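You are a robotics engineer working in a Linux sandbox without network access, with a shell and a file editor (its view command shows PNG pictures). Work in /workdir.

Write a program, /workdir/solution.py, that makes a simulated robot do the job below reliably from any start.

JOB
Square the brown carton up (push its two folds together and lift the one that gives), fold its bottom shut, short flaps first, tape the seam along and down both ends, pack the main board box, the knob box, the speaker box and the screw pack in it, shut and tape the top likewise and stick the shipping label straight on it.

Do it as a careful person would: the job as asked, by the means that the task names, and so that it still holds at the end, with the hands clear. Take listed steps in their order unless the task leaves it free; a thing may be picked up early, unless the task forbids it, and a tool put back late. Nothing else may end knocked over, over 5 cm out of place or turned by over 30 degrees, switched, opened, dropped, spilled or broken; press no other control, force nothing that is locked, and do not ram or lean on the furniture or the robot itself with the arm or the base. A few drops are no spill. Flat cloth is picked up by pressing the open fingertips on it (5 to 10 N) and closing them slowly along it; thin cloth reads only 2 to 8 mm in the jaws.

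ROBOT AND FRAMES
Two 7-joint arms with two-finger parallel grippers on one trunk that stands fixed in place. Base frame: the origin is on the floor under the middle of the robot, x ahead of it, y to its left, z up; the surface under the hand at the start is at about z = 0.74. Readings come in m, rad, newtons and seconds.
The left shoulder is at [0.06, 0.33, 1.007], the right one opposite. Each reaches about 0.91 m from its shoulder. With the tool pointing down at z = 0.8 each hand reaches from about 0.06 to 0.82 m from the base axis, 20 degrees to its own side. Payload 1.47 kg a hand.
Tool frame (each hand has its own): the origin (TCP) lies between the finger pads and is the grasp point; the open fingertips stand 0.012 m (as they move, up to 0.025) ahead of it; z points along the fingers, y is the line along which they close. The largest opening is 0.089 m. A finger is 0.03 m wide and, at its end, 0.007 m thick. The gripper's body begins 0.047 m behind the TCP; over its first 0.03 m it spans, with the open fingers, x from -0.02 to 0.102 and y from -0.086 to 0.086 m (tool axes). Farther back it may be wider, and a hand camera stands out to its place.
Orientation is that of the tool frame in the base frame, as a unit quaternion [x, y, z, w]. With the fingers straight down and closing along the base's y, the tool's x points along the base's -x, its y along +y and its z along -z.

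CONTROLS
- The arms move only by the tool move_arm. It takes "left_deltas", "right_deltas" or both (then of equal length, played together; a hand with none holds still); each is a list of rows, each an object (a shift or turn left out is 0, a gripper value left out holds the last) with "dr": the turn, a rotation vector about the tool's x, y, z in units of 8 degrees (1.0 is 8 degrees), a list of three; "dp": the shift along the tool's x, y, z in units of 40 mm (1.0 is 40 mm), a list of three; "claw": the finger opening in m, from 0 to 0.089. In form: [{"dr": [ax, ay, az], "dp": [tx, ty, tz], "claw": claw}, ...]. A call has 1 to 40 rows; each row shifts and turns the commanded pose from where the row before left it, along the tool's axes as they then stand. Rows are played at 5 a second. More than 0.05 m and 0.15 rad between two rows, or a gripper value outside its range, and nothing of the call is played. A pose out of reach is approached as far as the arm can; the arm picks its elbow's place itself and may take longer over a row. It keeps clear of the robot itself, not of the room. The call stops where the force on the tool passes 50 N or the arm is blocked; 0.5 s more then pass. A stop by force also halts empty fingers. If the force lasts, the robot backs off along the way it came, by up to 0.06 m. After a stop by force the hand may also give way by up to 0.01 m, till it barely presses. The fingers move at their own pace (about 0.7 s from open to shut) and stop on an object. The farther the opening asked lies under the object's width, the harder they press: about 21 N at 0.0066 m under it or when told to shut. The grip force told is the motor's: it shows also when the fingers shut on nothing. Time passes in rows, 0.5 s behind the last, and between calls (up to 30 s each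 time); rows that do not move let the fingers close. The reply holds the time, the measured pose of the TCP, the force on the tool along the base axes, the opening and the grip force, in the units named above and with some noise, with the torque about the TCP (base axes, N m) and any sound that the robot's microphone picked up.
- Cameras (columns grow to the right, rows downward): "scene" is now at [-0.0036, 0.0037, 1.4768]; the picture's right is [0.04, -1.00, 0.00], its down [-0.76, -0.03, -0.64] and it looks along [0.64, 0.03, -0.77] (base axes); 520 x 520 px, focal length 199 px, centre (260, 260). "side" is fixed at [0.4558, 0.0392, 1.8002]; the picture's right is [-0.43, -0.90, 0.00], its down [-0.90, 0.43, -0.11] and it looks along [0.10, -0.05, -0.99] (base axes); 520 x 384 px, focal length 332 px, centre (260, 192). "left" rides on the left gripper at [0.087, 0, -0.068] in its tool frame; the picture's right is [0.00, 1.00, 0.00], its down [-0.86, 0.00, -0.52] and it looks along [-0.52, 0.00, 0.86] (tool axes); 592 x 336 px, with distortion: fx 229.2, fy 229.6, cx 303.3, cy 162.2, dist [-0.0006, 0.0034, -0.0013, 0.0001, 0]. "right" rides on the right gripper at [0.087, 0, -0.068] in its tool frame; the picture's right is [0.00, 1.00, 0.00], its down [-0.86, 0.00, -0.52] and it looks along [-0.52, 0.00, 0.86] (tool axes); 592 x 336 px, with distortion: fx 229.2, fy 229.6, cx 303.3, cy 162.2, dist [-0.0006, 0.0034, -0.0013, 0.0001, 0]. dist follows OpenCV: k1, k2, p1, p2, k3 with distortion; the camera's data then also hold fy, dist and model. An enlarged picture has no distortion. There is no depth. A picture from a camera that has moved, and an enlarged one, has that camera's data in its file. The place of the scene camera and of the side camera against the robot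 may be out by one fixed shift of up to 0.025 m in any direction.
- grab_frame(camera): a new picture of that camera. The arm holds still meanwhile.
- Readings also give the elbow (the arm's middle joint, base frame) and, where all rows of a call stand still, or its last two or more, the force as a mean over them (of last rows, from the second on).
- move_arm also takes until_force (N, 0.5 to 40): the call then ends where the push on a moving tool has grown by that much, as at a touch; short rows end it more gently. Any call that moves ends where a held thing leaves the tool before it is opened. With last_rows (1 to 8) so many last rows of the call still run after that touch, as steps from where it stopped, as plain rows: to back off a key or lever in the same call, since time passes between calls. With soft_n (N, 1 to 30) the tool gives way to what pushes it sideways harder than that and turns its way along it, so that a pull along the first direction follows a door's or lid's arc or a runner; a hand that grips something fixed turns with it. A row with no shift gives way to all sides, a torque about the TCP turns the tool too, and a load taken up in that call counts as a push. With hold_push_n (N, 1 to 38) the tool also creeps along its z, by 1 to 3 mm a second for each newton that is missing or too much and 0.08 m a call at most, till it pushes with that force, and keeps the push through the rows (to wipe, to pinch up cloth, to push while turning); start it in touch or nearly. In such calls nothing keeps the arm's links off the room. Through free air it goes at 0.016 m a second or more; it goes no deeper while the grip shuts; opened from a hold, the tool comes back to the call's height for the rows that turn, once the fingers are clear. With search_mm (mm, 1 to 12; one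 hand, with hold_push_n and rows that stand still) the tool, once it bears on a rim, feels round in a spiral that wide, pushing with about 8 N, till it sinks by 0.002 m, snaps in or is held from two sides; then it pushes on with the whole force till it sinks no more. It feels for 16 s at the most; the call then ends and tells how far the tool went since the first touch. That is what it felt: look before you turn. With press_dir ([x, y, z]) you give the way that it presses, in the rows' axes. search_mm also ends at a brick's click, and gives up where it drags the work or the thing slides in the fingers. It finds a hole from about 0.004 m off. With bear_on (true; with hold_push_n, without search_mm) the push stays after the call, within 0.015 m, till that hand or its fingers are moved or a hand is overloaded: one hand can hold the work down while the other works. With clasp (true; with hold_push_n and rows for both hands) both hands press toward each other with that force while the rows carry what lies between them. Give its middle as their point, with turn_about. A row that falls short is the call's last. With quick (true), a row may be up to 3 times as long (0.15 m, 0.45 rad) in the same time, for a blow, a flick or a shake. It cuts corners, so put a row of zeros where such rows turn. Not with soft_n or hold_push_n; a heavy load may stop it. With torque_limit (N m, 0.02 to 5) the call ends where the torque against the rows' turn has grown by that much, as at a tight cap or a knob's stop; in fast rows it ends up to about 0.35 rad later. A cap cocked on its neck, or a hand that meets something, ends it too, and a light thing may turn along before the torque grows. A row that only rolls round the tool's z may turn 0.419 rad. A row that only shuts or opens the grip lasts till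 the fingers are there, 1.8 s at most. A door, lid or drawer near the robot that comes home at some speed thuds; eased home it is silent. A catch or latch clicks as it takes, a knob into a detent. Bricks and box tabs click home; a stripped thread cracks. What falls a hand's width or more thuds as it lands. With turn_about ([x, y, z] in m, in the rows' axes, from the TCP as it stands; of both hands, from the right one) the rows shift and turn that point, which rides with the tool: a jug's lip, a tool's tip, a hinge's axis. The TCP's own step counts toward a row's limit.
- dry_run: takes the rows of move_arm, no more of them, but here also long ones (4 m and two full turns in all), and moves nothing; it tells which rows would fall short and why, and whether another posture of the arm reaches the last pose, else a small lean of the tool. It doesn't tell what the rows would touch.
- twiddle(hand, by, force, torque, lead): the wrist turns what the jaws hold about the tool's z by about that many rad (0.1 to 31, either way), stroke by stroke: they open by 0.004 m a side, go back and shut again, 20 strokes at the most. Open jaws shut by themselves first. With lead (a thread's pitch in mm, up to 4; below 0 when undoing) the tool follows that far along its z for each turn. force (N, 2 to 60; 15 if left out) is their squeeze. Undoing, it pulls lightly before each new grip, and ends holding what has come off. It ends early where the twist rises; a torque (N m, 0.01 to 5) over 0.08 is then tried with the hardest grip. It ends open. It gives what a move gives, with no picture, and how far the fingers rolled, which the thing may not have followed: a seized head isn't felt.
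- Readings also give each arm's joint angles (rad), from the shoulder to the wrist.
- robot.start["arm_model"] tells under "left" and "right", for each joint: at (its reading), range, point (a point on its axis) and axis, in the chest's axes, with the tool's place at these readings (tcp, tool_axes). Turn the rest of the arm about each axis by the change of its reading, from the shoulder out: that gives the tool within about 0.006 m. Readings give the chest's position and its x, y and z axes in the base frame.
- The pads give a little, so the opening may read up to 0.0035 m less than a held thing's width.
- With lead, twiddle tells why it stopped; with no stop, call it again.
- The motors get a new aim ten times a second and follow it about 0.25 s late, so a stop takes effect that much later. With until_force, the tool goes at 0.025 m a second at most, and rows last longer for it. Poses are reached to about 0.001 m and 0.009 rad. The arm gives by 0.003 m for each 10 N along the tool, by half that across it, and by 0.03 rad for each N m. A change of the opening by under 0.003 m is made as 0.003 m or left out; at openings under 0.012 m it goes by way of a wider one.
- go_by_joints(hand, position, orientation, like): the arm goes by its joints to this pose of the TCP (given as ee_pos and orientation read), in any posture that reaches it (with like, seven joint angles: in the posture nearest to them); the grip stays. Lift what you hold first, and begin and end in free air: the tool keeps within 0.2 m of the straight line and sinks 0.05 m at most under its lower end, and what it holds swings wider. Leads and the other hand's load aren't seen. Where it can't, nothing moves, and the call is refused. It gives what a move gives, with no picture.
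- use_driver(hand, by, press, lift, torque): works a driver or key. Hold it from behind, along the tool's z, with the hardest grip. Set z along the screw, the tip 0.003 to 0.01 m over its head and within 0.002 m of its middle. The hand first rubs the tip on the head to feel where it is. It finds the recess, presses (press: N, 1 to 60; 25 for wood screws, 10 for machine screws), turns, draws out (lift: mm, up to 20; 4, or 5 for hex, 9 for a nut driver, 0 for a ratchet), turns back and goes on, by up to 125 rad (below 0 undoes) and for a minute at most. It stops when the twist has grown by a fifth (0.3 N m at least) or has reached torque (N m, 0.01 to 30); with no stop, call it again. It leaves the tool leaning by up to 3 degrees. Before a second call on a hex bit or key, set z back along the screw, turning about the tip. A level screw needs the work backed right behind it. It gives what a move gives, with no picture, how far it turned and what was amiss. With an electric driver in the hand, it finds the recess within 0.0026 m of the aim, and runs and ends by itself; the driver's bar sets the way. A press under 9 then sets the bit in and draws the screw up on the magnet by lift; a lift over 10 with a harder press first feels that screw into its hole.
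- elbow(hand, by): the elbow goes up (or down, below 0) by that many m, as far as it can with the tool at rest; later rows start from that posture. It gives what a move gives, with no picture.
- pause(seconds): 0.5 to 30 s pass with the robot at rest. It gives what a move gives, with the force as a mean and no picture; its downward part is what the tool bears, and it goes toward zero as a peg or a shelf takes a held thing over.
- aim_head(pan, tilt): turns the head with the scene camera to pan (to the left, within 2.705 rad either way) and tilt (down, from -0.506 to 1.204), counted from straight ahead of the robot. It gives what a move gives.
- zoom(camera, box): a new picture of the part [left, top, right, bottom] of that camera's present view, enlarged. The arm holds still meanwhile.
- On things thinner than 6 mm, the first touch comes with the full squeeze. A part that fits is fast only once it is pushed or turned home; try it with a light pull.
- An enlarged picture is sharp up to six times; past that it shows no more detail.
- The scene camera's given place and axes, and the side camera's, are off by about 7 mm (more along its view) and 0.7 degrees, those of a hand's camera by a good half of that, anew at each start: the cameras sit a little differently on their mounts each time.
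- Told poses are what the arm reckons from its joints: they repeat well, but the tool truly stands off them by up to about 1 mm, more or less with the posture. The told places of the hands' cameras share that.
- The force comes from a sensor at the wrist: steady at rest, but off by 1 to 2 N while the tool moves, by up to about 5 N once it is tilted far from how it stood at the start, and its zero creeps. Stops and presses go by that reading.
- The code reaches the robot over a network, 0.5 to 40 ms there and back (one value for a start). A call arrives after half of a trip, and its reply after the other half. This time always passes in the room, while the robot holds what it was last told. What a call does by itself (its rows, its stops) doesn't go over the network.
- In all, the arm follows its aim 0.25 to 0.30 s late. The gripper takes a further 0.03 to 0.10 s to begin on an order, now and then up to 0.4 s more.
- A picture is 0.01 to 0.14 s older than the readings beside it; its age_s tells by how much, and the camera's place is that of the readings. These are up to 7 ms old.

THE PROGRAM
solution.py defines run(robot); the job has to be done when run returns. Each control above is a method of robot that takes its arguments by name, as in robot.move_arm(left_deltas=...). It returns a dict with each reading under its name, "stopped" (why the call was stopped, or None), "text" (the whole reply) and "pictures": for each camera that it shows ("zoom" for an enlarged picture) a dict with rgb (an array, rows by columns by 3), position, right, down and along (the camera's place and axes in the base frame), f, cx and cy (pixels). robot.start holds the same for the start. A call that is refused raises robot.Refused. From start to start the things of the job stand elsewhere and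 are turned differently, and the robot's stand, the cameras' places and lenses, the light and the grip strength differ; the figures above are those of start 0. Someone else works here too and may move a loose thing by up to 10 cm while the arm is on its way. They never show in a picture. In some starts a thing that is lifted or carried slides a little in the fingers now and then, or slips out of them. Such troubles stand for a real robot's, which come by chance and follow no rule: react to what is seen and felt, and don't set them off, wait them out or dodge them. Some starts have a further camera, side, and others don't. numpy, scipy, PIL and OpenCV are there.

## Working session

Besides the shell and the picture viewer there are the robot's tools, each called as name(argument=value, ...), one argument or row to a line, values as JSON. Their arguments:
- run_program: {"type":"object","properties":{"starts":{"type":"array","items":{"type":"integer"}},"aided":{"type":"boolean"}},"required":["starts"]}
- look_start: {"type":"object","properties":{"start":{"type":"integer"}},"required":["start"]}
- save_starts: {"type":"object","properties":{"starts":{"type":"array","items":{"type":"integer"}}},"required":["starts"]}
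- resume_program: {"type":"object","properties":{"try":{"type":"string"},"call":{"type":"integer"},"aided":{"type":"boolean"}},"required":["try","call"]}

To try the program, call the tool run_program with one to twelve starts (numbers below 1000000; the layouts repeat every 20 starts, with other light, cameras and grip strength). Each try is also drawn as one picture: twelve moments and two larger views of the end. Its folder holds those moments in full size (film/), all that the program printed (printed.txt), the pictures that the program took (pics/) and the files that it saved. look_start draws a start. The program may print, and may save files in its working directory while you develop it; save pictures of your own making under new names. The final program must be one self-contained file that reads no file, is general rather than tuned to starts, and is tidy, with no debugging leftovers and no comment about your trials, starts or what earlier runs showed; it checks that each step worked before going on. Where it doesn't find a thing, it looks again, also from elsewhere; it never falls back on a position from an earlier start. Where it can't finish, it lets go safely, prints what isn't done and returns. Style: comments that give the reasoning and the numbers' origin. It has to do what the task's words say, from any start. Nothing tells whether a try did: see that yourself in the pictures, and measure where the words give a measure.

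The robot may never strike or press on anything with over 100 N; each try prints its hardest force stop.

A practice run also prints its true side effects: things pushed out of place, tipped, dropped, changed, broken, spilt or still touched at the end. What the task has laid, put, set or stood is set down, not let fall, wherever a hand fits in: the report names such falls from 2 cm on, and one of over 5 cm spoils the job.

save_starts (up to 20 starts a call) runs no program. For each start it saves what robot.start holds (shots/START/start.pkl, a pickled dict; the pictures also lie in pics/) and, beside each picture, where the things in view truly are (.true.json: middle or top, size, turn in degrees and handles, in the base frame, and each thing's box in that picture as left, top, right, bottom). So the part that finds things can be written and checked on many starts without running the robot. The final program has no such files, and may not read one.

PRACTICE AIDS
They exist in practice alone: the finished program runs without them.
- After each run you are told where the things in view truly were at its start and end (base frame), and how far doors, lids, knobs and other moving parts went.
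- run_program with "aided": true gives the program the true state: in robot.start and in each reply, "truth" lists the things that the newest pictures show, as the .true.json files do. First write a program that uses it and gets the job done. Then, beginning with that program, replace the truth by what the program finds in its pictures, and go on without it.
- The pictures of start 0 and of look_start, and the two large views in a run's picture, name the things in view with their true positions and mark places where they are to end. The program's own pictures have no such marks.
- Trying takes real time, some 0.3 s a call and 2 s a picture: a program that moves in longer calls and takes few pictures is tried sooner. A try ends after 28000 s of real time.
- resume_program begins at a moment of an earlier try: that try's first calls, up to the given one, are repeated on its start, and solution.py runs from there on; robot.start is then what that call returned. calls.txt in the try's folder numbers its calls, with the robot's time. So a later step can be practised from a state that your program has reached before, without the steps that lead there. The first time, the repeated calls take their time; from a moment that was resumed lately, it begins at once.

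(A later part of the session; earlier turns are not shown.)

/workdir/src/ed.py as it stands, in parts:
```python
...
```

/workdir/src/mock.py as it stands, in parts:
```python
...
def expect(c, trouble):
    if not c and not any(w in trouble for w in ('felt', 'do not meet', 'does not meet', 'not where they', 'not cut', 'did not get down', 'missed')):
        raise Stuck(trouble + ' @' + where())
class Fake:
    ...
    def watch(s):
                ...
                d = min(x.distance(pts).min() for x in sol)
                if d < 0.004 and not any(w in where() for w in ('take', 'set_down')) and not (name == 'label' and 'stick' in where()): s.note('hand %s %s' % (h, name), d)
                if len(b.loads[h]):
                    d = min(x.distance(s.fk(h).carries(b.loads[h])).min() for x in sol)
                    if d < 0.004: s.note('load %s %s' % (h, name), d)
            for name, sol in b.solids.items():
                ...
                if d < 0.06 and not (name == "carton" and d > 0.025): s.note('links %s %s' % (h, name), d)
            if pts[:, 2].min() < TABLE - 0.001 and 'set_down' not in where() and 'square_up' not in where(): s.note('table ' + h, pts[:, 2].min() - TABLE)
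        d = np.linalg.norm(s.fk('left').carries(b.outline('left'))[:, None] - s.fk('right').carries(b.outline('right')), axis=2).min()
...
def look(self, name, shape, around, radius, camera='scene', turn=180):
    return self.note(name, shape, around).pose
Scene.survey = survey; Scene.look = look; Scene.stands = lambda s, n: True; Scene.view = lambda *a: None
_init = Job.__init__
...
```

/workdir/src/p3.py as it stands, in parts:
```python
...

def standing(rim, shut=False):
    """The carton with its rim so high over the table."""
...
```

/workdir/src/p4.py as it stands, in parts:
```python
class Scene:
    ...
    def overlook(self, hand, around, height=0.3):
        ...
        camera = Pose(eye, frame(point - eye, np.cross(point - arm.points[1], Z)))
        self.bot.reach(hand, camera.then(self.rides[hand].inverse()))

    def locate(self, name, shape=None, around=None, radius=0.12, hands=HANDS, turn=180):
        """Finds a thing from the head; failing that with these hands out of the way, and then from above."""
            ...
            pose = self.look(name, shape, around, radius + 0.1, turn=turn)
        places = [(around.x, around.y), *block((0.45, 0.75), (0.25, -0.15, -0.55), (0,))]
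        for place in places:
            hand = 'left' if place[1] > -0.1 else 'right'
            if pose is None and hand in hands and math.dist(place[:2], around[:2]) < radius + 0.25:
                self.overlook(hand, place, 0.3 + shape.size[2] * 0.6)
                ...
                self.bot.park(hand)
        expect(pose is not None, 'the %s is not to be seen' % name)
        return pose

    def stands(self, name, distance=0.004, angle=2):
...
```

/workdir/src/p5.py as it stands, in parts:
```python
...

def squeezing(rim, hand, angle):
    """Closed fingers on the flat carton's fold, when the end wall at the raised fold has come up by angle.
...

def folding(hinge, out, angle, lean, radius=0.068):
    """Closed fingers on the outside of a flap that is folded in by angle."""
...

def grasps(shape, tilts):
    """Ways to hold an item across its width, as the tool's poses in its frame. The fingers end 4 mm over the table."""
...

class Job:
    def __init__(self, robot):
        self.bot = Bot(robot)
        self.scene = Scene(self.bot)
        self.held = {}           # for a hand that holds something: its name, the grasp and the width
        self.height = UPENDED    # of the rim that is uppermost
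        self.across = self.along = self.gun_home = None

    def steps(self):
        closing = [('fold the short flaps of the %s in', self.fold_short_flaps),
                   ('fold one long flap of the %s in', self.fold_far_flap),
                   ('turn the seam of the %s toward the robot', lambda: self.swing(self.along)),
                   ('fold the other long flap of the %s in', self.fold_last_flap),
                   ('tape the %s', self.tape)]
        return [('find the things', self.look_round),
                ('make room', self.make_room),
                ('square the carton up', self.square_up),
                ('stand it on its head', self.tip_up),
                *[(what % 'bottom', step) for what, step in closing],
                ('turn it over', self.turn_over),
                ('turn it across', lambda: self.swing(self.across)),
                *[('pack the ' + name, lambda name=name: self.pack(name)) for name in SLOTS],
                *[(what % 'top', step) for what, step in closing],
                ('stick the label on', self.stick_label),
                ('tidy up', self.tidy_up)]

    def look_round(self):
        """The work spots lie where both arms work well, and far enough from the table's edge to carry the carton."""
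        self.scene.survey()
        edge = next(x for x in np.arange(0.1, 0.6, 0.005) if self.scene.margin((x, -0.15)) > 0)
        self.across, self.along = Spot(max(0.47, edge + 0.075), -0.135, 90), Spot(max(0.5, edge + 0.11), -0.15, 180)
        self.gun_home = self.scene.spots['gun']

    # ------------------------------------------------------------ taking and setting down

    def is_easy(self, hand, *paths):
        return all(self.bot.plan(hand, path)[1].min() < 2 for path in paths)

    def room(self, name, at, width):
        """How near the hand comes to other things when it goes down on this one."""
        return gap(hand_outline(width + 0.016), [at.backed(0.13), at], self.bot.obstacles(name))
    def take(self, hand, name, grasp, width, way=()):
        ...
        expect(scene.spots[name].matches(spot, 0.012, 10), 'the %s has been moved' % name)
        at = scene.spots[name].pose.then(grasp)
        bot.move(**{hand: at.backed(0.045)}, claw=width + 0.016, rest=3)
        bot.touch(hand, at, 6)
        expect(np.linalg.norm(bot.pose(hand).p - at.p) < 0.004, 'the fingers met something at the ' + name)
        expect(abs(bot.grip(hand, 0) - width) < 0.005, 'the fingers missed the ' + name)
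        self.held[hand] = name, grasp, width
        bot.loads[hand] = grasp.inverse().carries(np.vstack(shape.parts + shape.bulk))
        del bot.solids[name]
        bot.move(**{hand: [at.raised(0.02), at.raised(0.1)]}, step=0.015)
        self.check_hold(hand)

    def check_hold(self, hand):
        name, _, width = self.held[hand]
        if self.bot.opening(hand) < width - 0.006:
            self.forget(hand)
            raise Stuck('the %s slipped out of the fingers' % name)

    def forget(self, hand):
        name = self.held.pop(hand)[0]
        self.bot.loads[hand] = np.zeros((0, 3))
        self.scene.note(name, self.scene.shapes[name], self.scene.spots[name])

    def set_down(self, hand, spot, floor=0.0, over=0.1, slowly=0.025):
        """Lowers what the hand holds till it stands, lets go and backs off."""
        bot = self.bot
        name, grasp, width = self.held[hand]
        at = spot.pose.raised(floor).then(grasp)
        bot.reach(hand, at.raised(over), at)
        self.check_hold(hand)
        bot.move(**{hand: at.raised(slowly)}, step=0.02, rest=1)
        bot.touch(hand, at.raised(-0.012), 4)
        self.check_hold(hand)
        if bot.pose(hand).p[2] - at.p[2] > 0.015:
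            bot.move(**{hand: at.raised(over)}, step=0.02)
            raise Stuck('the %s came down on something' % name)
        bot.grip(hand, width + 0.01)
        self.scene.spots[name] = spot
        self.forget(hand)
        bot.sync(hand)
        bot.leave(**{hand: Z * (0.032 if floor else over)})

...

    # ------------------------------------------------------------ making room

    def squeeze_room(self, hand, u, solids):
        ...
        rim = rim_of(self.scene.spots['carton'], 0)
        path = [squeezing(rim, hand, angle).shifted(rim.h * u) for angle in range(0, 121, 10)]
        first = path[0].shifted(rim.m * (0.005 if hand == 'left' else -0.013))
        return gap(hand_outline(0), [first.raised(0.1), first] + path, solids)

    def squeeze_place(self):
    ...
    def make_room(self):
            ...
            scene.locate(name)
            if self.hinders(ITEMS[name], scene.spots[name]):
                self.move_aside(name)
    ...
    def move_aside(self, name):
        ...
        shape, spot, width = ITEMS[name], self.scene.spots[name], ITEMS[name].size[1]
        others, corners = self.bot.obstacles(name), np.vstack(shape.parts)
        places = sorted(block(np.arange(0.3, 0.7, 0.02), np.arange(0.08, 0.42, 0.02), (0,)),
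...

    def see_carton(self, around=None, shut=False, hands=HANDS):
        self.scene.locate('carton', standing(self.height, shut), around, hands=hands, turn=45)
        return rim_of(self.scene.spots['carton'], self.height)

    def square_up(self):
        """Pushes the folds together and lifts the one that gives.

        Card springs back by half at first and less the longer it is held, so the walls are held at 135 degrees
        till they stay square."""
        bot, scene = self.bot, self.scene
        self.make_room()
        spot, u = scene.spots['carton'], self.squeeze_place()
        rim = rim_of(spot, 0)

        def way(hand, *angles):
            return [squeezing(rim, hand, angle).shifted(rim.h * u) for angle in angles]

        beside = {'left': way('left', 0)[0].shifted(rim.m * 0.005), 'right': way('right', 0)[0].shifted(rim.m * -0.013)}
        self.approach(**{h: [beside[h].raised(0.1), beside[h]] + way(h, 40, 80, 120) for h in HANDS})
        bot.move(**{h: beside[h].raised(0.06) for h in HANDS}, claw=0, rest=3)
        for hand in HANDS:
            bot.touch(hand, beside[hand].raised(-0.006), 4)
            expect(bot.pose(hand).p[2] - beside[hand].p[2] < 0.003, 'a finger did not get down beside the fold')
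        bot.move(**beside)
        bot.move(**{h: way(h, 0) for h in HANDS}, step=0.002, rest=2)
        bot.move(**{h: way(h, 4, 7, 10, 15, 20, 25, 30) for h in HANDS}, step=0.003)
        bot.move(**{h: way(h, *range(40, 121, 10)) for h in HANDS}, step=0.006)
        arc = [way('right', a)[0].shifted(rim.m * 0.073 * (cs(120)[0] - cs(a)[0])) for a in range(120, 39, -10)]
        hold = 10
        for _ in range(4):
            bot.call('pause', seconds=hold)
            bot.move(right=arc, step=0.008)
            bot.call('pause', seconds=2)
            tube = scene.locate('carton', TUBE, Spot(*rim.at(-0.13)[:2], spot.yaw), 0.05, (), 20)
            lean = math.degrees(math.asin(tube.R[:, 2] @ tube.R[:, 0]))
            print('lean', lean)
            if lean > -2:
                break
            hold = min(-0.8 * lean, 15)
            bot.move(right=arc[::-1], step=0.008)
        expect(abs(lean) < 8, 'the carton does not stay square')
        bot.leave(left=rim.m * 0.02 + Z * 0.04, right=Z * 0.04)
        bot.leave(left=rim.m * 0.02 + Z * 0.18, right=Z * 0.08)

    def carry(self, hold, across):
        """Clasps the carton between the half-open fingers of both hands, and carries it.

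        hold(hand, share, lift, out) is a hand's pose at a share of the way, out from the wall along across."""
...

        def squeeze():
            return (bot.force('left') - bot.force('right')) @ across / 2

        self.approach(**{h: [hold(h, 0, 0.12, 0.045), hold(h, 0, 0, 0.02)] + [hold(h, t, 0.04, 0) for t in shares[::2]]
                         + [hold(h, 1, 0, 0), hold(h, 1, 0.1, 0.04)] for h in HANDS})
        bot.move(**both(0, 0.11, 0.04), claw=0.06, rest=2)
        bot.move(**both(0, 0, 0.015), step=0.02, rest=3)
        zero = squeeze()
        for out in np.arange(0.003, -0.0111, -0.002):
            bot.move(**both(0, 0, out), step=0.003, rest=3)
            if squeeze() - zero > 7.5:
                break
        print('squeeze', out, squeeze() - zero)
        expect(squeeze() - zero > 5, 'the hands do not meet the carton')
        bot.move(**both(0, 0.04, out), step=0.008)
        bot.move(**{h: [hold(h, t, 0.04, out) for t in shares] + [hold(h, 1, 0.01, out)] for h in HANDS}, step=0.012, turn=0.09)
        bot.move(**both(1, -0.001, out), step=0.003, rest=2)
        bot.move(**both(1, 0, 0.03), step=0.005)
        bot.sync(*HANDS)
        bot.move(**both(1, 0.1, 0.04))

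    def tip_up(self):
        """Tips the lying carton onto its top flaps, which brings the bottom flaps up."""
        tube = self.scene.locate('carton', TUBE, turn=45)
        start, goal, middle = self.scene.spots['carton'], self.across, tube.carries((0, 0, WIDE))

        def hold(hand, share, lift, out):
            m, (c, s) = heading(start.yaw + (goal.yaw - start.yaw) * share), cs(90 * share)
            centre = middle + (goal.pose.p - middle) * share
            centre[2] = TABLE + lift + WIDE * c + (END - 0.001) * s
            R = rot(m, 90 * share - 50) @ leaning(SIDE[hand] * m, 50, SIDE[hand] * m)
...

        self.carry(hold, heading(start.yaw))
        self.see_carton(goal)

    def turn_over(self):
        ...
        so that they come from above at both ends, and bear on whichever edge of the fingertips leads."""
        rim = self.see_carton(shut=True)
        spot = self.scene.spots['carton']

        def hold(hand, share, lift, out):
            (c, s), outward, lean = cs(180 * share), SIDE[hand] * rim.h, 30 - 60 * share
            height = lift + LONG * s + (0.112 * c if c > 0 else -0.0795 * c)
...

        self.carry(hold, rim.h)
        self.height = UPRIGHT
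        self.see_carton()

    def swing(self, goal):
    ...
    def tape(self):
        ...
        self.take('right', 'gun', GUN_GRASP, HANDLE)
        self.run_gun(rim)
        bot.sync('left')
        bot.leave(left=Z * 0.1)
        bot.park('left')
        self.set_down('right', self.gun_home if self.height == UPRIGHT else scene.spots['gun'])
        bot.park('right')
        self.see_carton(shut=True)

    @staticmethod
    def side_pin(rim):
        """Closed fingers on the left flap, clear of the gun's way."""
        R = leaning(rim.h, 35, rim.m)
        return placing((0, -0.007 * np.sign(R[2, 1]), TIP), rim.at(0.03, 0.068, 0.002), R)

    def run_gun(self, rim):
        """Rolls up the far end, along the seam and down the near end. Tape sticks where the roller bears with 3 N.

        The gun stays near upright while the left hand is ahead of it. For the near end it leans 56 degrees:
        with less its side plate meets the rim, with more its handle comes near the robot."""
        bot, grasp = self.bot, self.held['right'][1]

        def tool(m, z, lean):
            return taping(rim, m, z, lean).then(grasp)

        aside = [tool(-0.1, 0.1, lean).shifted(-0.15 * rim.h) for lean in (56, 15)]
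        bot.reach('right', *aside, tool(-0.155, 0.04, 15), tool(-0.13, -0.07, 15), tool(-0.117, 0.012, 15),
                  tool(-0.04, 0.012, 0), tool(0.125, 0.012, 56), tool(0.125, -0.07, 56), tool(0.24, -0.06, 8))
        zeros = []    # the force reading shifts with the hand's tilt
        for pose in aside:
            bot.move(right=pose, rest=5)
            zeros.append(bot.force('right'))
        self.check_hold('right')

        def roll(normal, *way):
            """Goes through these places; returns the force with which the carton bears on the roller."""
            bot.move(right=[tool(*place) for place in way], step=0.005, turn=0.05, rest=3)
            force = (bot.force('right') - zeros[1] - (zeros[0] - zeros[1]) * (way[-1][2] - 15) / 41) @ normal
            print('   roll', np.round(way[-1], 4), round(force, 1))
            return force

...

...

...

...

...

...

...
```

```bash
cd /workdir/src; cat > /tmp/e1.py <<'E'
import sys; sys.path.insert(0, '.')
from ed import sub
s = open('p5.py').read()
def between(a, b, new):
    global s
    assert s.count(a) == 1, (s.count(a), a)
    i = s.index(a); j = s.index(b, i + 1) if b else len(s)
    s = s[:i] + new + s[j:]

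between('def squeezing(', 'def folding(', '''def squeezing(rim, hand, angle, furthest=0):
    """Closed fingers on the flat carton's fold, when the end wall at the raised fold has come up by angle.

    The fingertips' edges bear on the folds at the height of the hinges. They bite with 14 N at first, since the flat
    carton sticks at its dead centre. The right hand goes round the end wall's hinge, and near the end slips under that
    wall's edge. The left hand is the stop, and leans out of the way of the other end wall. Both draw the carton to the
    right, so that the leaning hand stays over the place that the carton has left."""
    (c, s), furthest = cs(angle), max(angle, furthest)
    slide, bite = 0.073 * (1 - cs(furthest)[0]), np.interp(furthest, (20, 32, 50), (0.0155, 0.0065, 0.003))
    if hand == 'left':
        m, z, lean = LONG - bite, 0.0045 + 0.00008 * angle, 15 + 0.31 * angle
    else:
        radius = 0.18 - bite - np.interp(furthest, (108, 120), (0, 0.017))
        m, z, lean = -0.115 - radius * c, 0.004 + radius * s, min(15 + 0.4 * angle, 50)
    return placing((0, SIDE[hand] * 0.007, TIP), rim.at(m - slide, z=z), leaning(SIDE[hand] * rim.m, lean, rim.h))


def beside_fold(rim, hand):
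    """Where a hand comes down before it squeezes, some 5 mm clear of the fold."""
    return squeezing(rim, hand, 2).shifted(rim.m * (0.018 if hand == 'left' else -0.021))


''')

between('class Job:', '    def is_easy(', '''class Job:
    """Every step looks first and checks last, and can be begun again after let_go."""

    def __init__(self, robot):
        self.bot = Bot(robot)
        self.scene = Scene(self.bot)
        self.height = UPENDED    # of the rim that is uppermost
        self.across = self.along = None       # the carton's two work spots
        self.gun_home = self.gun_rest = None  # where the gun was first taken, and where it waits meanwhile
        self.begun = set()       # the items whose packing has been begun

    def steps(self):
        closing = [('fold the short flaps of the %s in', self.fold_short_flaps),
                   ('fold one long flap of the %s in', self.fold_far_flap),
                   ('turn the seam of the %s toward the robot', lambda: self.swing(self.along)),
                   ('fold the other long flap of the %s in', self.fold_last_flap),
                   ('tape the %s', self.tape)]
        return [('find the things', self.look_round),
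                ('make room', self.make_room),
                ('square the carton up', self.square_up),
                ('stand it on its head', self.tip_up),
                *[(what % 'bottom', step) for what, step in closing],
                ('put the tape gun down', lambda: self.put_gun(self.gun_rest or self.gun_home)),
                ('turn the carton over', self.turn_over),
                *[('pack the ' + name, lambda name=name: self.pack(name)) for name in SLOTS],
                *[(what % 'top', step) for what, step in closing],
                ('put the tape gun back', lambda: self.put_gun(self.gun_home)),
                ('peel the label off', self.peel_label),
                ('lay the label on', self.lay_label),
                ('rub the label down', self.rub_label)]

    def look_round(self):
        """The work spots lie where both arms work well, and far enough from the table's edge to carry the carton."""
        self.scene.survey()
        edge = next(x for x in np.arange(0.1, 0.6, 0.005) if self.scene.margin((x, -0.15)) > 0)
        self.across, self.along = Spot(max(0.47, edge + 0.075), -0.135, 90), Spot(max(0.5, edge + 0.11), -0.165, 180)

    # ------------------------------------------------------------ taking and setting down

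''')

between("        at = scene.spots[name].pose.then(grasp)\n        bot.move(**{hand: at.backed(0.045)}", '    # ------------------------------------------------------------ making room', '''        at = scene.spots[name].pose.then(grasp)
        bot.sync(hand)
        bot.move(**{hand: at.backed(0.045)}, claw=width + 0.016, rest=3)
        bot.touch(hand, at, 6)
        expect(np.linalg.norm(bot.pose(hand).p - at.p) < 0.004, 'the fingers met something at the ' + name)
        expect(abs(bot.grip(hand, 0) - width) < 0.005, 'the fingers missed the ' + name)
        bot.held[hand] = Hold(name, grasp, width, np.vstack(shape.parts + shape.bulk))
        del bot.solids[name]
        if name == 'gun':
            self.gun_home = self.gun_home or scene.spots[name]
        bot.move(**{hand: [at.raised(0.02), at.raised(0.1)]}, step=0.015)

    def set_down(self, hand, spot, floor=0.0, over=0.1, slowly=0.025, stack=0.015):
        """Lowers what the hand holds till it stands, no higher than stack over the floor, lets go and backs off."""
        bot, scene = self.bot, self.scene
        name, grasp, width, _ = bot.held[hand]
        at = spot.pose.raised(floor).then(grasp)
        bot.reach(hand, at.raised(over), at)
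        bot.move(**{hand: at.raised(slowly)}, step=0.02, rest=1)
        bot.touch(hand, at.raised(-0.012), 4)
        if bot.pose(hand).p[2] - at.p[2] > stack:
            bot.move(**{hand: at.raised(over)}, step=0.02)
            raise Stuck('the %s came down on something' % name)
        del bot.held[hand]
        scene.note(name, scene.shapes[name], spot)
        bot.grip(hand, width + 0.01)
        bot.sync(hand)
        bot.leave(**{hand: Z * (0.032 if floor else over)})

    def put_gun(self, spot):
        bot, scene = self.bot, self.scene
        if 'right' not in bot.held:
            scene.locate('gun')
            if scene.spots['gun'].matches(spot, 0.012, 10):
                return
            self.take('right', 'gun', GUN_GRASP, HANDLE)
        self.set_down('right', spot)
        bot.park('right')
        scene.locate('gun')
        expect(scene.spots['gun'].matches(spot, 0.025, 15), 'the gun does not lie where it should')

    def let_go(self, keep=()):
        """Puts back what the hands hold, and takes them out of the way."""
        bot, scene = self.bot, self.scene
        bot.sync(*HANDS)
        for hand in HANDS * 2:
            try:
                if hand not in bot.held and rows_between(bot.pose(hand), PARK[hand], 0.01, 0.05) > 1:
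                    bot.grip(hand, min(bot.opening(hand) + 0.008, 0.089))
                    bot.leave(**{hand: -0.03 * bot.pose(hand).R[:, 2]})
                bot.leave(**{hand: Z * np.clip(TABLE + 0.33 - bot.pose(hand).p[2], 0, 0.22)})
                if hand in bot.held and bot.held[hand].name not in keep:
                    self.set_down(hand, scene.spots[bot.held[hand].name])
                bot.park(hand)
            except (Stuck, bot.robot.Refused) as trouble:
                print('The %s hand could not get clear: %s' % (hand, trouble))
                bot.sync(hand)
        while bot.lost:
            name, pose = bot.lost.popitem()
            scene.note(name, scene.shapes[name], spot_of(pose))
            scene.fallen.add(name)

''')

s = s.replace('''        path = [squeezing(rim, hand, angle).shifted(rim.h * u) for angle in range(0, 121, 10)]
        first = path[0].shifted(rim.m * (0.005 if hand == 'left' else -0.013))
        return gap(hand_outline(0), [first.raised(0.1), first] + path, solids)
''', '''        rim = rim._replace(c=rim.at(h=u))
        first = beside_fold(rim, hand)
        return gap(hand_outline(0), [first.raised(0.1), first] + [squeezing(rim, hand, a) for a in range(10, 121, 10)], solids)
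''')
between("            if self.hinders(ITEMS[name], scene.spots[name]):", "        others, corners = ", '''            if self.hinders(scene.shapes[name], scene.spots[name]):
                self.move_aside(name)
        scene.locate('gun')
        spot = self.gun_home or scene.spots['gun']
        if self.hinders(GUN, scene.spots['gun']):
            aside = [spot._replace(y=spot.y - dy) for dy in np.arange(0.03, 0.16, 0.01)]
            self.gun_rest = next((s for s in aside if not self.hinders(GUN, s._replace(y=s.y + 0.01))), aside[-1])
            self.put_gun(self.gun_rest)

    def move_aside(self, name):
        """Sets an item on a free spot that the left hand reaches with ease."""
        shape, spot = self.scene.shapes[name], self.scene.spots[name]
        width = shape.size[1]
''')

between('    def square_up(self):', '    def carry(', '''    def square_up(self):
        if self.scene.shapes['carton'] is FLAT:
            self.make_room()
            self.push_folds()
        expect(abs(self.lean_of_tube()) < 8, 'the carton does not stay square')

    def lean_of_tube(self, around=None):
        tube = self.scene.locate('carton', TUBE, around, 0.05, (), 20)
        return math.degrees(math.asin(tube.R[:, 2] @ tube.R[:, 0]))

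    def push_folds(self):
        """Pushes the folds together and lifts the one that gives.

        Card springs back by half at first and less the longer it is held, so the walls are held at 135 degrees
        till they stay square."""
        bot, spot = self.bot, self.scene.spots['carton']
        middle = rim_of(spot, 0)
        rim = middle._replace(c=middle.at(h=self.squeeze_place()))

        def way(*angles):
            return {hand: [squeezing(rim, hand, angle) for angle in angles] for hand in HANDS}

        beside = {hand: beside_fold(rim, hand) for hand in HANDS}
        self.approach(**{h: [beside[h].raised(0.1), beside[h]] + path for h, path in way(40, 80, 120).items()})
        bot.move(**{h: beside[h].raised(0.06) for h in HANDS}, claw=0, rest=3)
        for hand in HANDS:
            bot.touch(hand, beside[hand].raised(-0.002), 4)
            expect(bot.pose(hand).p[2] - beside[hand].p[2] < 0.002, 'a finger did not get down beside the fold')
        bot.move(**beside, rest=3)
        zero = self.squeeze(rim.m)
        bot.move(**way(2), step=0.002, rest=2)
        bite = self.squeeze(rim.m) - zero
        bot.move(**way(5, 8, 12, 16, 20, 26, 32), step=0.003, rest=3)
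        print('bite', bite, self.squeeze(rim.m) - zero)
        if self.squeeze(rim.m) - zero > 0.75 * bite:
            bot.move(**way(26, 20, 12, 2), step=0.005)
            bot.move(**beside, step=0.005)
            raise Stuck('the fold does not give')
        bot.move(**way(40, 50, 60, 70, 80, 90, 100, 108, 114, 120), step=0.006)
        arc, hold = [squeezing(rim, 'right', angle, 120) for angle in range(120, 39, -10)], 10
        for _ in range(4):
            bot.call('pause', seconds=hold)
            bot.move(right=arc, step=0.008)
            bot.call('pause', seconds=2)
            lean = self.lean_of_tube(Spot(*middle.at(-0.13)[:2], spot.yaw))
            print('lean', lean)
            if lean > -2:
                break
            hold = min(-0.8 * lean, 15)
            bot.move(right=arc[::-1], step=0.008)
        bot.leave(left=rim.m * 0.02 + Z * 0.04, right=Z * 0.04)
        bot.leave(left=rim.m * 0.02 + Z * 0.18, right=Z * 0.08)

    def squeeze(self, across):
        """The force between the hands; across points from the right one to the left."""
        return (self.bot.force('left') - self.bot.force('right')) @ across / 2

''')
between('''        def squeeze():
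            return (bot''', '''    def tip_up(''', '''        self.approach(**{h: [hold(h, 0, 0.12, 0.045), hold(h, 0, 0, 0.02)] + [hold(h, t, 0.04, 0) for t in shares[::2]]
                         + [hold(h, 1, 0, 0), hold(h, 1, 0.1, 0.04)] for h in HANDS})
        bot.move(**both(0, 0.11, 0.04), claw=0.06, rest=2)
        bot.move(**both(0, 0, 0.015), step=0.02, rest=3)
        zero = self.squeeze(across)
        for out in np.arange(0.003, -0.0111, -0.002):
            bot.move(**both(0, 0, out), step=0.003, rest=3)
            if self.squeeze(across) - zero > 7.5:
                break
        print('squeeze', out, self.squeeze(across) - zero)
        expect(self.squeeze(across) - zero > 5, 'the hands do not meet the carton')
        bot.move(**both(0, 0.04, out), step=0.008)
        bot.move(**{h: [hold(h, t, 0.04, out) for t in shares] + [hold(h, 1, 0.01, out)] for h in HANDS}, step=0.012, turn=0.09)
        self.height = height
        self.scene.note('carton', standing(height), goal)
        bot.move(**both(1, -0.001, out), step=0.003, rest=2)
        bot.move(**both(1, 0, 0.03), step=0.005)
        bot.sync(*HANDS)
        bot.move(**both(1, 0.1, 0.04))

''')
s = s.replace('''    def carry(self, hold, across):
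        """Clasps the carton between the half-open fingers of both hands, and carries it.
''', '''    def carry(self, hold, across, goal, height):
        """Clasps the carton between the half-open fingers of both hands, and stands it at goal with its rim at height.
''')
s = s.replace('''        tube = self.scene.locate('carton', TUBE, turn=45)
        start, goal, middle = self.scene.spots['carton'], self.across, tube.carries((0, 0, WIDE))

        def hold(hand, share, lift, out):
            m, (c, s) = heading(start.yaw + (goal.yaw - start.yaw) * share), cs(90 * share)
            centre = middle + (goal.pose.p - middle) * share
''', '''        def hold(hand, share, lift, out):
            m, (c, s) = heading(start.yaw + (self.across.yaw - start.yaw) * share), cs(90 * share)
            centre = middle + (self.across.pose.p - middle) * share
''').replace('''        self.carry(hold, heading(start.yaw))
        self.see_carton(goal)
''', '''        if self.scene.shapes['carton'] is TUBE:
            middle, start = self.scene.locate('carton', turn=45).carries((0, 0, WIDE)), self.scene.spots['carton']
            self.carry(hold, heading(start.yaw), self.across, UPENDED)
        self.see_carton()
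''').replace('''        rim = self.see_carton(shut=True)
        spot = self.scene.spots['carton']

        def hold(hand, share, lift, out):
            (c, s), outward''', '''        def hold(hand, share, lift, out):
            (c, s), outward''').replace('''        self.carry(hold, rim.h)
        self.height = UPRIGHT
        self.see_carton()
''', '''        if self.height == UPENDED:
            rim, spot = self.see_carton(shut=True), self.scene.spots['carton']
            self.carry(hold, rim.h, spot, UPRIGHT)
        rim = self.see_carton()
        expect(self.taped(rim, (LONG,), (-0.085, -0.075)), "the tape's end is not at the carton's foot")
''').replace('''    def see_carton(self, around=None, shut=False, hands=HANDS):
        self.scene.locate('carton', standing(self.height, shut), around, hands=hands, turn=45)
''', '''    def see_carton(self, shut=False, hands=HANDS):
        self.scene.locate('carton', standing(self.height, shut), hands=hands, turn=45)
''')

between('''        self.run_gun(rim)
''', '    @staticmethod', '''        self.run_gun(rim)
        bot.sync('left')
        bot.leave(left=Z * 0.1)
        bot.park('left')
        rim = self.see_carton(shut=True)
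        expect(self.taped(rim, np.linspace(-0.11, 0.11, 12), (0.002,)), 'the tape does not cover the seam')
        expect(self.taped(rim, (LONG,), (-0.012, -0.022, -0.032)), 'the tape does not run down the near end')

    def taped(self, rim, ms, zs):
        """Whether the head sees tape on both sides of the seam's line there. It is much redder than the card beside it."""
        points = np.array([[rim.at(m, h, z) for h in (-0.05, -0.008, 0.008, 0.05)] for m in ms for z in zs])
        view = self.scene.view('scene', rim.at() + box(0.15, 0.15, 0.1))
        red = sample(view.colours, view.project(points))[..., 0]
        print('taped', (red[:, 1:3].min(1) - np.median(red[:, ::3])).round(2))
        return (red[:, 1:3] - np.median(red[:, ::3]) > 0.4 * (ORANGE - BROWN)[0]).all()

''')

between('    def run_gun(', '    # ------------------------------------------------------------ packing', '''    def run_gun(self, rim):
        """Rolls up the far end, along the seam and down the near end. Tape sticks where the roller bears with 3 N.

        At the far end the gun leans as little as the leaflet behind it allows, since its side plate would meet the rim.
        It stays near upright while the left hand is ahead of it. For the near end it leans 57 degrees: with less the
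        side plate meets the rim again, with more the handle comes near the robot."""
        bot, corners = self.bot, self.bot.held['right'].corners

        def tool(m, z, lean):
            return taping(rim, m, z, lean).then(GUN_GRASP)

        def before_leaflet(*place):
            x, _, z = self.scene.spots['leaflet'].pose.inverse().then(taping(rim, *place)).carries(corners).T
            return (SLOPE * z - x).min()

        low, far = next((w for w in ((-0.062, 9), (-0.05, 13)) if before_leaflet(-0.142, *w) > 0.01), (-0.04, 16))
        aside = [tool(-0.1, 0.1, lean).shifted(-0.15 * rim.h) for lean in (57, far)]
        bot.reach('right', *aside, tool(-0.142, 0.04, far), tool(-0.13, low, far), tool(-0.117, 0.012, far),
                  tool(-0.04, 0.012, 0), tool(0.13, 0.012, 57), tool(0.125, -0.065, 57), tool(0.24, -0.06, 8))
        zeros = []    # the force reading shifts with the hand's tilt
        for pose in aside:
            bot.move(right=pose, rest=5)
            zeros.append(bot.force('right'))
        self.scene.in_hand('right')
        bot.sync('right')

        def bear(face, want, lean, m, z, tries=3):
            """Rolls on to m and z, and from there in or out till the roller bears on the face with about want."""
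            normal = vec(face @ rim.m, face[2])
            zero = zeros[1] + (zeros[0] - zeros[1]) * (lean - far) / (57 - far)
            # Hand and grip give about 1 mm for each N across the gun, and far less along it.
            give = 0.0003 + 0.0005 * (normal @ vec(-cs(lean)[0], cs(lean)[1])) ** 2
            for _ in range(tries):
                bot.move(right=tool(m, z, lean), step=0.005, turn=0.05, rest=3)
                force = (bot.force('right') - zero) @ face
                print('   roll', np.round((m, z, lean), 4), round(force, 1))
                m, z = vec(m, z) + normal * np.clip(force - want, -3.5, 3.5) * give
                if 0.7 * want < force < 1.5 * want:
                    break
            expect(2 < force < 20, 'the roller does not bear on the carton as it should')
            return m, z

        bot.move(right=[tool(-0.145, 0.04, far), tool(-0.142, low, far)], step=0.02)
        bot.heard, m = '', -0.133
        for z in np.linspace(low, -0.004, 5):
            m, _ = bear(-rim.m, 5, far, m, z, 8 if z == low else 3)
        bot.move(right=[tool(-LONG + 0.002 + (m + LONG - 0.002) * cs(a)[0], 0.011 * cs(a)[1], far) for a in (0, 30, 60, 90)],
                 step=0.005)
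        z = 0.0105
        for m, lean in ((-0.105, far), (-0.075, far / 2), (-0.04, 0), (0, 14), (0.04, 28), (0.08, 43), (0.108, 55)):
            _, z = bear(Z, 7, lean, m, z - 0.001 * (m >= 0), 5)
            if lean == 0:    # from here on the tape holds the flaps, and the left hand makes way
                pin = self.side_pin(rim)
                bot.sync('left')
                bot.leave(left=Z * 0.025)
                bot.grip('left', 0)
                bot.move(left=pin.raised(0.015))
                bot.move(left=pin, step=0.005)
                bot.press('left', 18)
        # The leaning gun would spring back onto the top rather than round the corner, so it runs out past it.
        bot.move(right=[tool(m, z, 57) for m, z in ((0.122, z + 0.002), (0.139, z + 0.002), (0.137, -0.008))], step=0.005)
        m = 0.13
        for z in np.linspace(-0.01, -0.064, 5):
            m, _ = bear(rim.m, 5, 57, m, z, 8 if z > -0.02 else 3)
        # Drawn away and stood up, the gun brings its blade onto the tape.
        bot.move(right=[tool(m, -0.06, lean) for m, lean in ((0.14, 52), (0.16, 42), (0.2, 22), (0.22, 15), (0.245, 8))],
                 step=0.007, turn=0.06)
        bot.leave(right=-0.15 * rim.h + Z * 0.05)
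        expect('snap' in bot.heard, 'the tape was not cut')

''')

s = s.replace("shape, spot, carton = ITEMS[name], self.scene.spots[name], self.scene.spots['carton']", "shape, spot, carton = self.scene.shapes[name], self.scene.spots[name], self.scene.spots['carton']")
between('    def pack(self, name):', None, '''    def pack(self, name):
        bot, scene = self.bot, self.scene
        bot.park(*HANDS)
        self.swing(self.across)
        if name in self.begun and self.contains(name):
            bot.solids.pop(name, None)
            return
        self.begun.add(name)
        bot.park(*HANDS)
        scene.locate(name)
        plan = self.way_in(name)
        if not plan:
            self.swing(self.across._replace(y=self.across.y - 0.08))
            bot.park('right')
            self.move_aside(name)
            self.swing(self.across)
            bot.park('right')
            plan = self.way_in(name)
        expect(plan, 'the %s cannot be taken' % name)
        (grasp, slot, way), (_, width, height) = plan, scene.shapes[name].size
        self.take('left', name, grasp, width, way)
        bot.move(left=way[0], step=0.03)
        self.approach(left=way[1:])
        self.set_down('left', slot, FLOOR, OVER, OVER - 0.01, UPRIGHT - FLOOR - height - 0.02)
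        del bot.solids[name]
        if SLOTS[name][2]:
            self.push_aside(width, *SLOTS[name])
        bot.leave(left=Z * (way[1].p[2] - bot.aim['left'].p[2]))
        expect(self.contains(name), 'the %s is not in the carton' % name)

    def push_aside(self, width, m, h, aside):
        """Slides an item toward the long wall with closed fingers, as far as nothing is in the way."""
        bot, rim = self.bot, rim_of(self.scene.spots['carton'], FLOOR)
        R = frame(-Z, -np.sign(m) * rim.m)
        start, end = (placing((0, 0, TIP), rim.at(np.sign(m) * 0.05, middle + width / 2 + reach, 0.005), R)
                      for middle, reach in ((h, 0.014), (aside, 0.009)))
        bot.grip('left', 0)
        bot.move(left=start.raised(max(bot.aim['left'].p[2] - start.p[2], 0.032)), step=0.01)
        if not bot.touch('left', start, 4):
            bot.touch('left', end, 8)
            bot.move(left=bot.aim['left'].shifted(0.015 * rim.h), step=0.006)

    def contains(self, name):
        """Looks into the carton from above for a patch of the item's colour."""
        scene = self.scene
        scene.overlook('left', scene.spots['carton'], 0.38)
        steps = [np.arange(-half, half, 0.002) for half in INSIDE]
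        points = scene.spots['carton'].pose.carries(block(*steps, (FLOOR + 0.028,))).reshape(len(steps[0]), -1, 3)
        view = scene.view('left', points.reshape(-1, 3))
        alike = sample(view.likeness(ITEMS[name].colour), view.project(points)) > 0.6
        patch = cv2.morphologyEx(np.uint8(alike), cv2.MORPH_OPEN, np.ones((3, 3))).sum() * 0.002 ** 2
        print('contains', name, patch / np.prod(ITEMS[name].size[:2]))
        return patch > 0.1 * np.prod(ITEMS[name].size[:2])

    # ------------------------------------------------------------ the label

    def peel_label(self):
        """Pinches the label's overhang and draws it off the feeder toward its front."""
        bot, scene = self.bot, self.scene
        if 'left' not in bot.held:
            scene.locate('label', turn=30)
            scene.overlook('left', scene.spots['label'])
            expect(scene.look('label', LABEL, scene.spots['label'], 0.03, 'left', 10), 'the label has been moved')
            label = scene.spots['label'].pose
            edge, ahead = label.carries((-0.057, 0, 0.075)), label.R[:, 0]
            before, pinch, *pull = [label_pinch(edge + ahead * x + Z * z, ahead, 25) for x, z in (
                (-0.02, 0.012), (0.012, -0.003), (-0.01, 0.004), (-0.1, 0.02), (-0.1, 0.15))]
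            bot.reach('left', before.backed(0.03).raised(0.08), before, pinch, *pull)
            bot.move(left=before, step=0.02, claw=0.025, rest=2)
            expect(scene.stands('label', 0.012, 6), 'the label has been moved')
            bot.move(left=pinch, step=0.006, rest=2)
            bot.grip('left', 0)
            bot.held['left'] = Hold('label', label.inverse().then(pinch), 0, LABEL.parts[0])
            bot.move(left=pull[:2], step=0.006)
            bot.move(left=pull[2], step=0.02)
        if scene.stands('label', 0.012, 6):
            del bot.held['left']
            raise Stuck('the label stayed on the feeder')

    def lay_label(self):
        """The label droops, so it is lowered on an arc about the place for its far edge, and dabbed on there."""
        bot = self.bot
        if 'left' not in bot.held:
            return
        rim = self.see_carton(shut=True)
        arc = [label_pinch(rim.at(-0.057 + 0.103 * cs(angle)[0], BESIDE, 0.0025 + 0.103 * cs(angle)[1]), -rim.m, pitch)
               for angle, pitch in ((36, 20), (28, 20), (20, 26), (13, 33), (8, 40))]
        away = [arc[-1].shifted(rim.m * 0.036 + Z * 0.01), arc[-1].shifted(rim.m * 0.05 + rim.h * 0.15 + Z * 0.1)]
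        self.approach(left=[arc[0].raised(0.04), *arc, *away], right=[rubbing(rim, -0.03, -0.12, 0.12), rubbing(rim, -0.025)])
        bot.grip('right', 0)
        bot.move(left=arc, step=0.006, rest=2)
        bot.move(right=rubbing(rim, -0.025))
        bot.touch('right', rubbing(rim, -0.025, z=-0.01), 8)
        del bot.held['left']
        bot.move(left=arc[-1].raised(0.004), claw=0.008, rest=3)
        bot.move(left=away[0], step=0.004)
        bot.move(left=away[1], step=0.03)
        bot.sync('right')
        bot.leave(right=Z * 0.06)

    def rub_label(self):
        bot, scene = self.bot, self.scene
        bot.park('left')
        rim = rim_of(scene.spots['carton'], UPRIGHT)
        bot.reach('right', rubbing(rim, 0, z=0.06), rubbing(rim, 0))
        bot.grip('right', 0)
        for m in (0, 0.025, 0.045, -0.045):
            bot.move(right=rubbing(rim, m))
            expect(bot.touch('right', rubbing(rim, m, z=-0.01), 8), 'the fingers do not meet the carton')
            bot.leave(right=Z * 0.02)
        bot.leave(right=Z * 0.08)
        bot.park('right')
        rim, yaw = self.see_carton(shut=True), scene.spots['carton'].yaw
        meant = Spot(*rim.at(h=BESIDE)[:2], yaw)
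        pose, share = scene.view_of(STUCK_LABEL, meant, 0.03).fit(STUCK_LABEL, meant.pose)
        print('label', moved_by(meant.pose.inverse().then(pose)), share)
        expect(share > 0.5 and spot_of(pose).matches(meant, 0.02, 5), 'the label does not lie straight on the carton')
''')
s = s.replace('''def grasps(shape, tilts):''', '''BESIDE = 0.036    # the leaflet shows the label on top, to one side of the seam


def rubbing(rim, m, h=BESIDE, z=0.028):
    return placing((0, 0, TIP), rim.at(m, h, z), leaning(unit(-rim.h - rim.m), 25, -rim.h))


def grasps(shape, tilts):''')
open('p5.py', 'w').write(s)
sub('p3.py', '''def standing(rim, shut=False):''', '''STUCK_LABEL = Shape(PAPER, (box(0.057, 0.046, (UPRIGHT + 0.002,)),), ground=BROWN)


def standing(rim, shut=False):''')
sub('p4.py', '''        places = [(around.x, around.y), *block''', '''        if pose is not None and name in self.fallen:    # how it lies now is seen better from near by
            pose, around = None, self.spots[name]
        places = [(around.x, around.y), *block''',
'''        expect(pose is not None, 'the %s is not to be seen' % name)
''', '''        expect(pose is not None, 'the %s is not to be seen' % name)
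        self.fallen.discard(name)
''',
'''        self.bot.reach(hand, camera.then(self.rides[hand].inverse()))
''', '''        self.bot.reach(hand, camera.then(self.rides[hand].inverse()))
        self.bot.grip(hand, 0.089)
''',
"if pose is None and hand in hands and math.dist", "if pose is None and hand in set(hands) - set(self.bot.held) and math.dist")
sub('p6.py', '''                job.let_go()
        else:
''', '''                job.let_go(keep=('label',))
        else:
            job.let_go()
''')
sub('x2.py', "job.let_go()", "job.let_go(keep=('label',))", "Job, Edges)", "Job, Edges, Hold)")
sub('mock.py', '''                if len(b.loads[h]):
                    d = min(x.distance(s.fk(h).carries(b.loads[h])).min() for x in sol)
''', '''                if h in b.held and b.held[h].name != name:
                    d = min(x.distance(s.fk(h).then(b.held[h].grasp.inverse()).carries(b.held[h].corners)).min() for x in sol)
''', "'missed')):", "'missed', 'does not bear', 'straight on')):",
"'label' and 'stick' in where()", "'label' and 'peel' in where()", "'square_up' not in where()", "'square' not in where()",
"Scene.stands = lambda s, n: True; Scene.view = lambda *a: None", """Scene.stands = lambda s, n, *a: not (n == 'label' and s.bot.held); Scene.view = lambda *a: None; Scene.in_hand = lambda *a: None
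Job.taped = lambda *a: True; moved_by = lambda p: 0; Scene.view_of = lambda *a: type('V', (), {'fit': lambda s, sh, p: (p, 1)})()
def contains(self, name): self.scene.overlook('left', self.scene.spots['carton'], 0.38); return True
Job.contains = contains
_n = [0]
def squeeze(self, across):
    if sys._getframe(1).f_code.co_name != 'push_folds': return 0
    return 14 if 'bite' not in sys._getframe(1).f_locals and 'zero' in sys._getframe(1).f_locals else 0
Job.squeeze = squeeze""",
"return self.note(name, shape, around).pose", "return self.note(name, shape, around).pose\nScene.look = look")
E
python3 /tmp/e1.py && (OMP_NUM_THREADS=1 python3 mock.py 13 5 > /tmp/m1.txt 2>&1 & OMP_NUM_THREADS=1 python3 mock.py 15 14 > /tmp/m2.txt 2>&1; wait; cut -c1-170 /tmp/m1.txt /tmp/m2.txt)
```

```text
== layout 13
   Trouble trying to make room: the speaker box cannot be taken
   Trouble trying to make room: the speaker box cannot be taken
   Trouble trying to make room: the speaker box cannot be taken
   Not done: make room; square the carton up; stand it on its head; fold the short flaps of the bottom in; fold one long flap of the bottom in; turn the seam of the botto
   sim 45 s, 24 calls, 7 jumps, cpu 52
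== layout 5
   The carton is packed, taped and labelled.
   hand-hand 0.016 fold_last_flap:500
   strain right -2.730 tape:521/run_gun:560
   hand-hand 0.018 tape:521/run_gun:593/bear:576
   limit right 0.075 tape:521/run_gun:603
   sim 1067 s, 496 calls, 19 jumps, cpu 92
== layout 15
   aside main board box [0.3  0.11 1.  ] -> [ 0.42  0.28 90.  ]
   The carton is packed, taped and labelled.
   hand-hand 0.016 fold_last_flap:500
   strain right -2.733 tape:521/run_gun:560
   load right leaflet -0.018 tape:521/run_gun:585
   hand-hand 0.018 tape:521/run_gun:593/bear:576
   sim 1077 s, 497 calls, 23 jumps, cpu 111
== layout 14
   aside screw pack [  0.64  -0.03 -40.  ] -> [0.48 0.16 0.  ]
   aside knob box [  0.79   0.14 234.  ] -> [0.5 0.3 0. ]
   The carton is packed, taped and labelled.
   hand-hand 0.016 fold_last_flap:500
   strain right -2.749 tape:521/run_gun:560
   hand-hand 0.018 tape:521/run_gun:593/bear:576
   sim 1132 s, 527 calls, 18 jumps, cpu 113
```

```bash
cd /workdir/src; python3 - <<'E'
from ed import sub
sub('p5.py', '''        bot.leave(right=-0.15 * rim.h + Z * 0.05)
''', '''        bot.move(right=[tool(0.24, 0.06, 8), aside[1]])
''')
E
cat > k6.py <<'E'
import sys; n=int(sys.argv[1]); name=sys.argv[2]; sys.argv=['x']
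exec(open('mock.py').read())
r=Fake(n); r.n=n; job=Job(r); job.look_round(); s=job.scene
for k,v in s.spots.items(): out(k, np.round(v,3))
shape,spot=s.shapes[name],s.spots[name]
out([job.squeeze_room(h,0,shape.solids(spot)) for h in HANDS])
for tilt in (0,15,-15,28,-28,40,-40):
  for g in grasps(shape,(tilt,)):
    at=spot.pose.then(g)
    out(tilt, np.round(at.R[:,0],1), '%.3f'%job.room(name,at,shape.size[1]), [round(job.bot.plan(h,[at.backed(.13),at])[1].min(),1) for h in HANDS])
E
OMP_NUM_THREADS=1 python3 k6.py 13 'speaker box' | sed 's/np.float64//g'
```

```text
carton [ 0.36  -0.083 87.   ]
gun [ 0.483 -0.55  20.767]
label [0.505 0.139 2.   ]
leaflet [ 0.665 -0.25   0.   ]
main board box [  0.417   0.318 -71.   ]
knob box [  0.304   0.31  117.   ]
speaker box [  0.422   0.106 136.   ]
screw pack [ 0.331  0.083 96.   ]
[(0.003429839164909866), (0.3267715306506993)]
0 [-0.7  0.7  0. ] -0.023 [(0.2), (0.3)]
0 [-0.7 -0.7  0. ] -0.003 [(0.1), (0.3)]
0 [ 0.7 -0.7  0. ] -0.023 [(0.1), (0.3)]
0 [0.7 0.7 0. ] -0.003 [(0.1), (0.3)]
15 [-0.7  0.7 -0.3] -0.017 [(0.1), (0.4)]
15 [-0.7 -0.7 -0.3] -0.000 [(0.1), (0.2)]
15 [ 0.7 -0.7 -0.3] -0.026 [(0.1), (0.3)]
15 [ 0.7  0.7 -0.3] -0.011 [(0.0), (0.5)]
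-15 [-0.7  0.7  0.3] -0.026 [(0.2), (0.3)]
-15 [-0.7 -0.7  0.3] -0.011 [(0.0), (0.5)]
-15 [ 0.7 -0.7  0.3] -0.017 [(0.1), (0.4)]
-15 [0.7 0.7 0.3] -0.000 [(0.1), (0.2)]
28 [-0.6  0.6 -0.5] -0.014 [(0.5), (0.5)]
28 [-0.6 -0.6 -0.5] -0.001 [(0.1), (0.2)]
28 [ 0.6 -0.6 -0.5] -0.030 [(0.2), (0.3)]
28 [ 0.6  0.6 -0.5] -0.022 [(0.1), (inf)]
-28 [-0.6  0.6  0.5] -0.030 [(0.3), (0.3)]
-28 [-0.6 -0.6  0.5] -0.021 [(0.1), (inf)]
-28 [ 0.6 -0.6  0.5] -0.014 [(0.5), (0.5)]
-28 [0.6 0.6 0.5] -0.001 [(0.1), (0.2)]
40 [-0.6  0.5 -0.6] -0.013 [(0.7), (0.6)]
40 [-0.5 -0.6 -0.6] -0.000 [(0.1), (0.2)]
40 [ 0.6 -0.5 -0.6] -0.036 [(0.6), (0.3)]
40 [ 0.5  0.6 -0.6] -0.030 [(0.1), (inf)]
-40 [-0.6  0.5  0.6] -0.036 [(1.2), (0.3)]
-40 [-0.5 -0.6  0.6] -0.030 [(0.1), (inf)]
-40 [ 0.6 -0.5  0.6] -0.013 [(0.8), (0.6)]
-40 [0.5 0.6 0.6] -0.000 [(0.1), (0.2)]
```

```bash
cd /workdir/src; cat > k6.py <<'E'
import sys; n=int(sys.argv[1]); name=sys.argv[2]; sys.argv=['x']
exec(open('mock.py').read())
r=Fake(n); r.n=n; job=Job(r); job.look_round(); s=job.scene
shape,spot=s.shapes[name],s.spots[name]
for tilt in (0,15,28):
  for up in (0,.008):
    g=list(grasps(shape,(tilt,)))[1].raised(up)
    at=spot.pose.then(g); pts=at.carries(hand_outline(shape.size[1]+.016))
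    out(tilt,up,[(k,i,round(float(x.distance(pts).min()),3),hand_outline(.062)[x.distance(pts).argmin()].round(3).tolist()) for k,v in job.bot.solids.items() for i,x in enumerate(v) if k!=name and x.distance(pts).min()<.008])
E
OMP_NUM_THREADS=1 python3 k6.py 13 'speaker box'; python3 -c "
from PIL import Image
im=Image.open('/workdir/shots/13/pics/000_side.png' if __import__('os').path.exists('/workdir/shots/13/pics/000_side.png') else '/workdir/shots/13/pics/000_scene.png'); print(im.size)
im.crop((130,130,290,270)).resize((480,420),Image.BICUBIC).save('/tmp/m.png')"
```

```text
0 0 [('label', 0, -0.003, [-0.036, -0.05, -0.045]), ('label', 1, -0.003, [-0.036, -0.05, -0.045])]
0 0.008 [('label', 0, 0.001, [-0.015, -0.038, 0.02]), ('label', 1, 0.005, [-0.036, -0.05, -0.045])]
15 0 [('label', 0, -0.0, [-0.015, -0.038, 0.02]), ('label', 1, 0.008, [-0.036, -0.05, -0.045])]
15 0.008 [('label', 0, -0.0, [-0.015, -0.038, 0.02])]
28 0 [('label', 0, -0.001, [-0.015, -0.038, 0.02])]
28 0.008 [('label', 0, -0.001, [-0.015, -0.038, 0.02])]
(520, 384)
```

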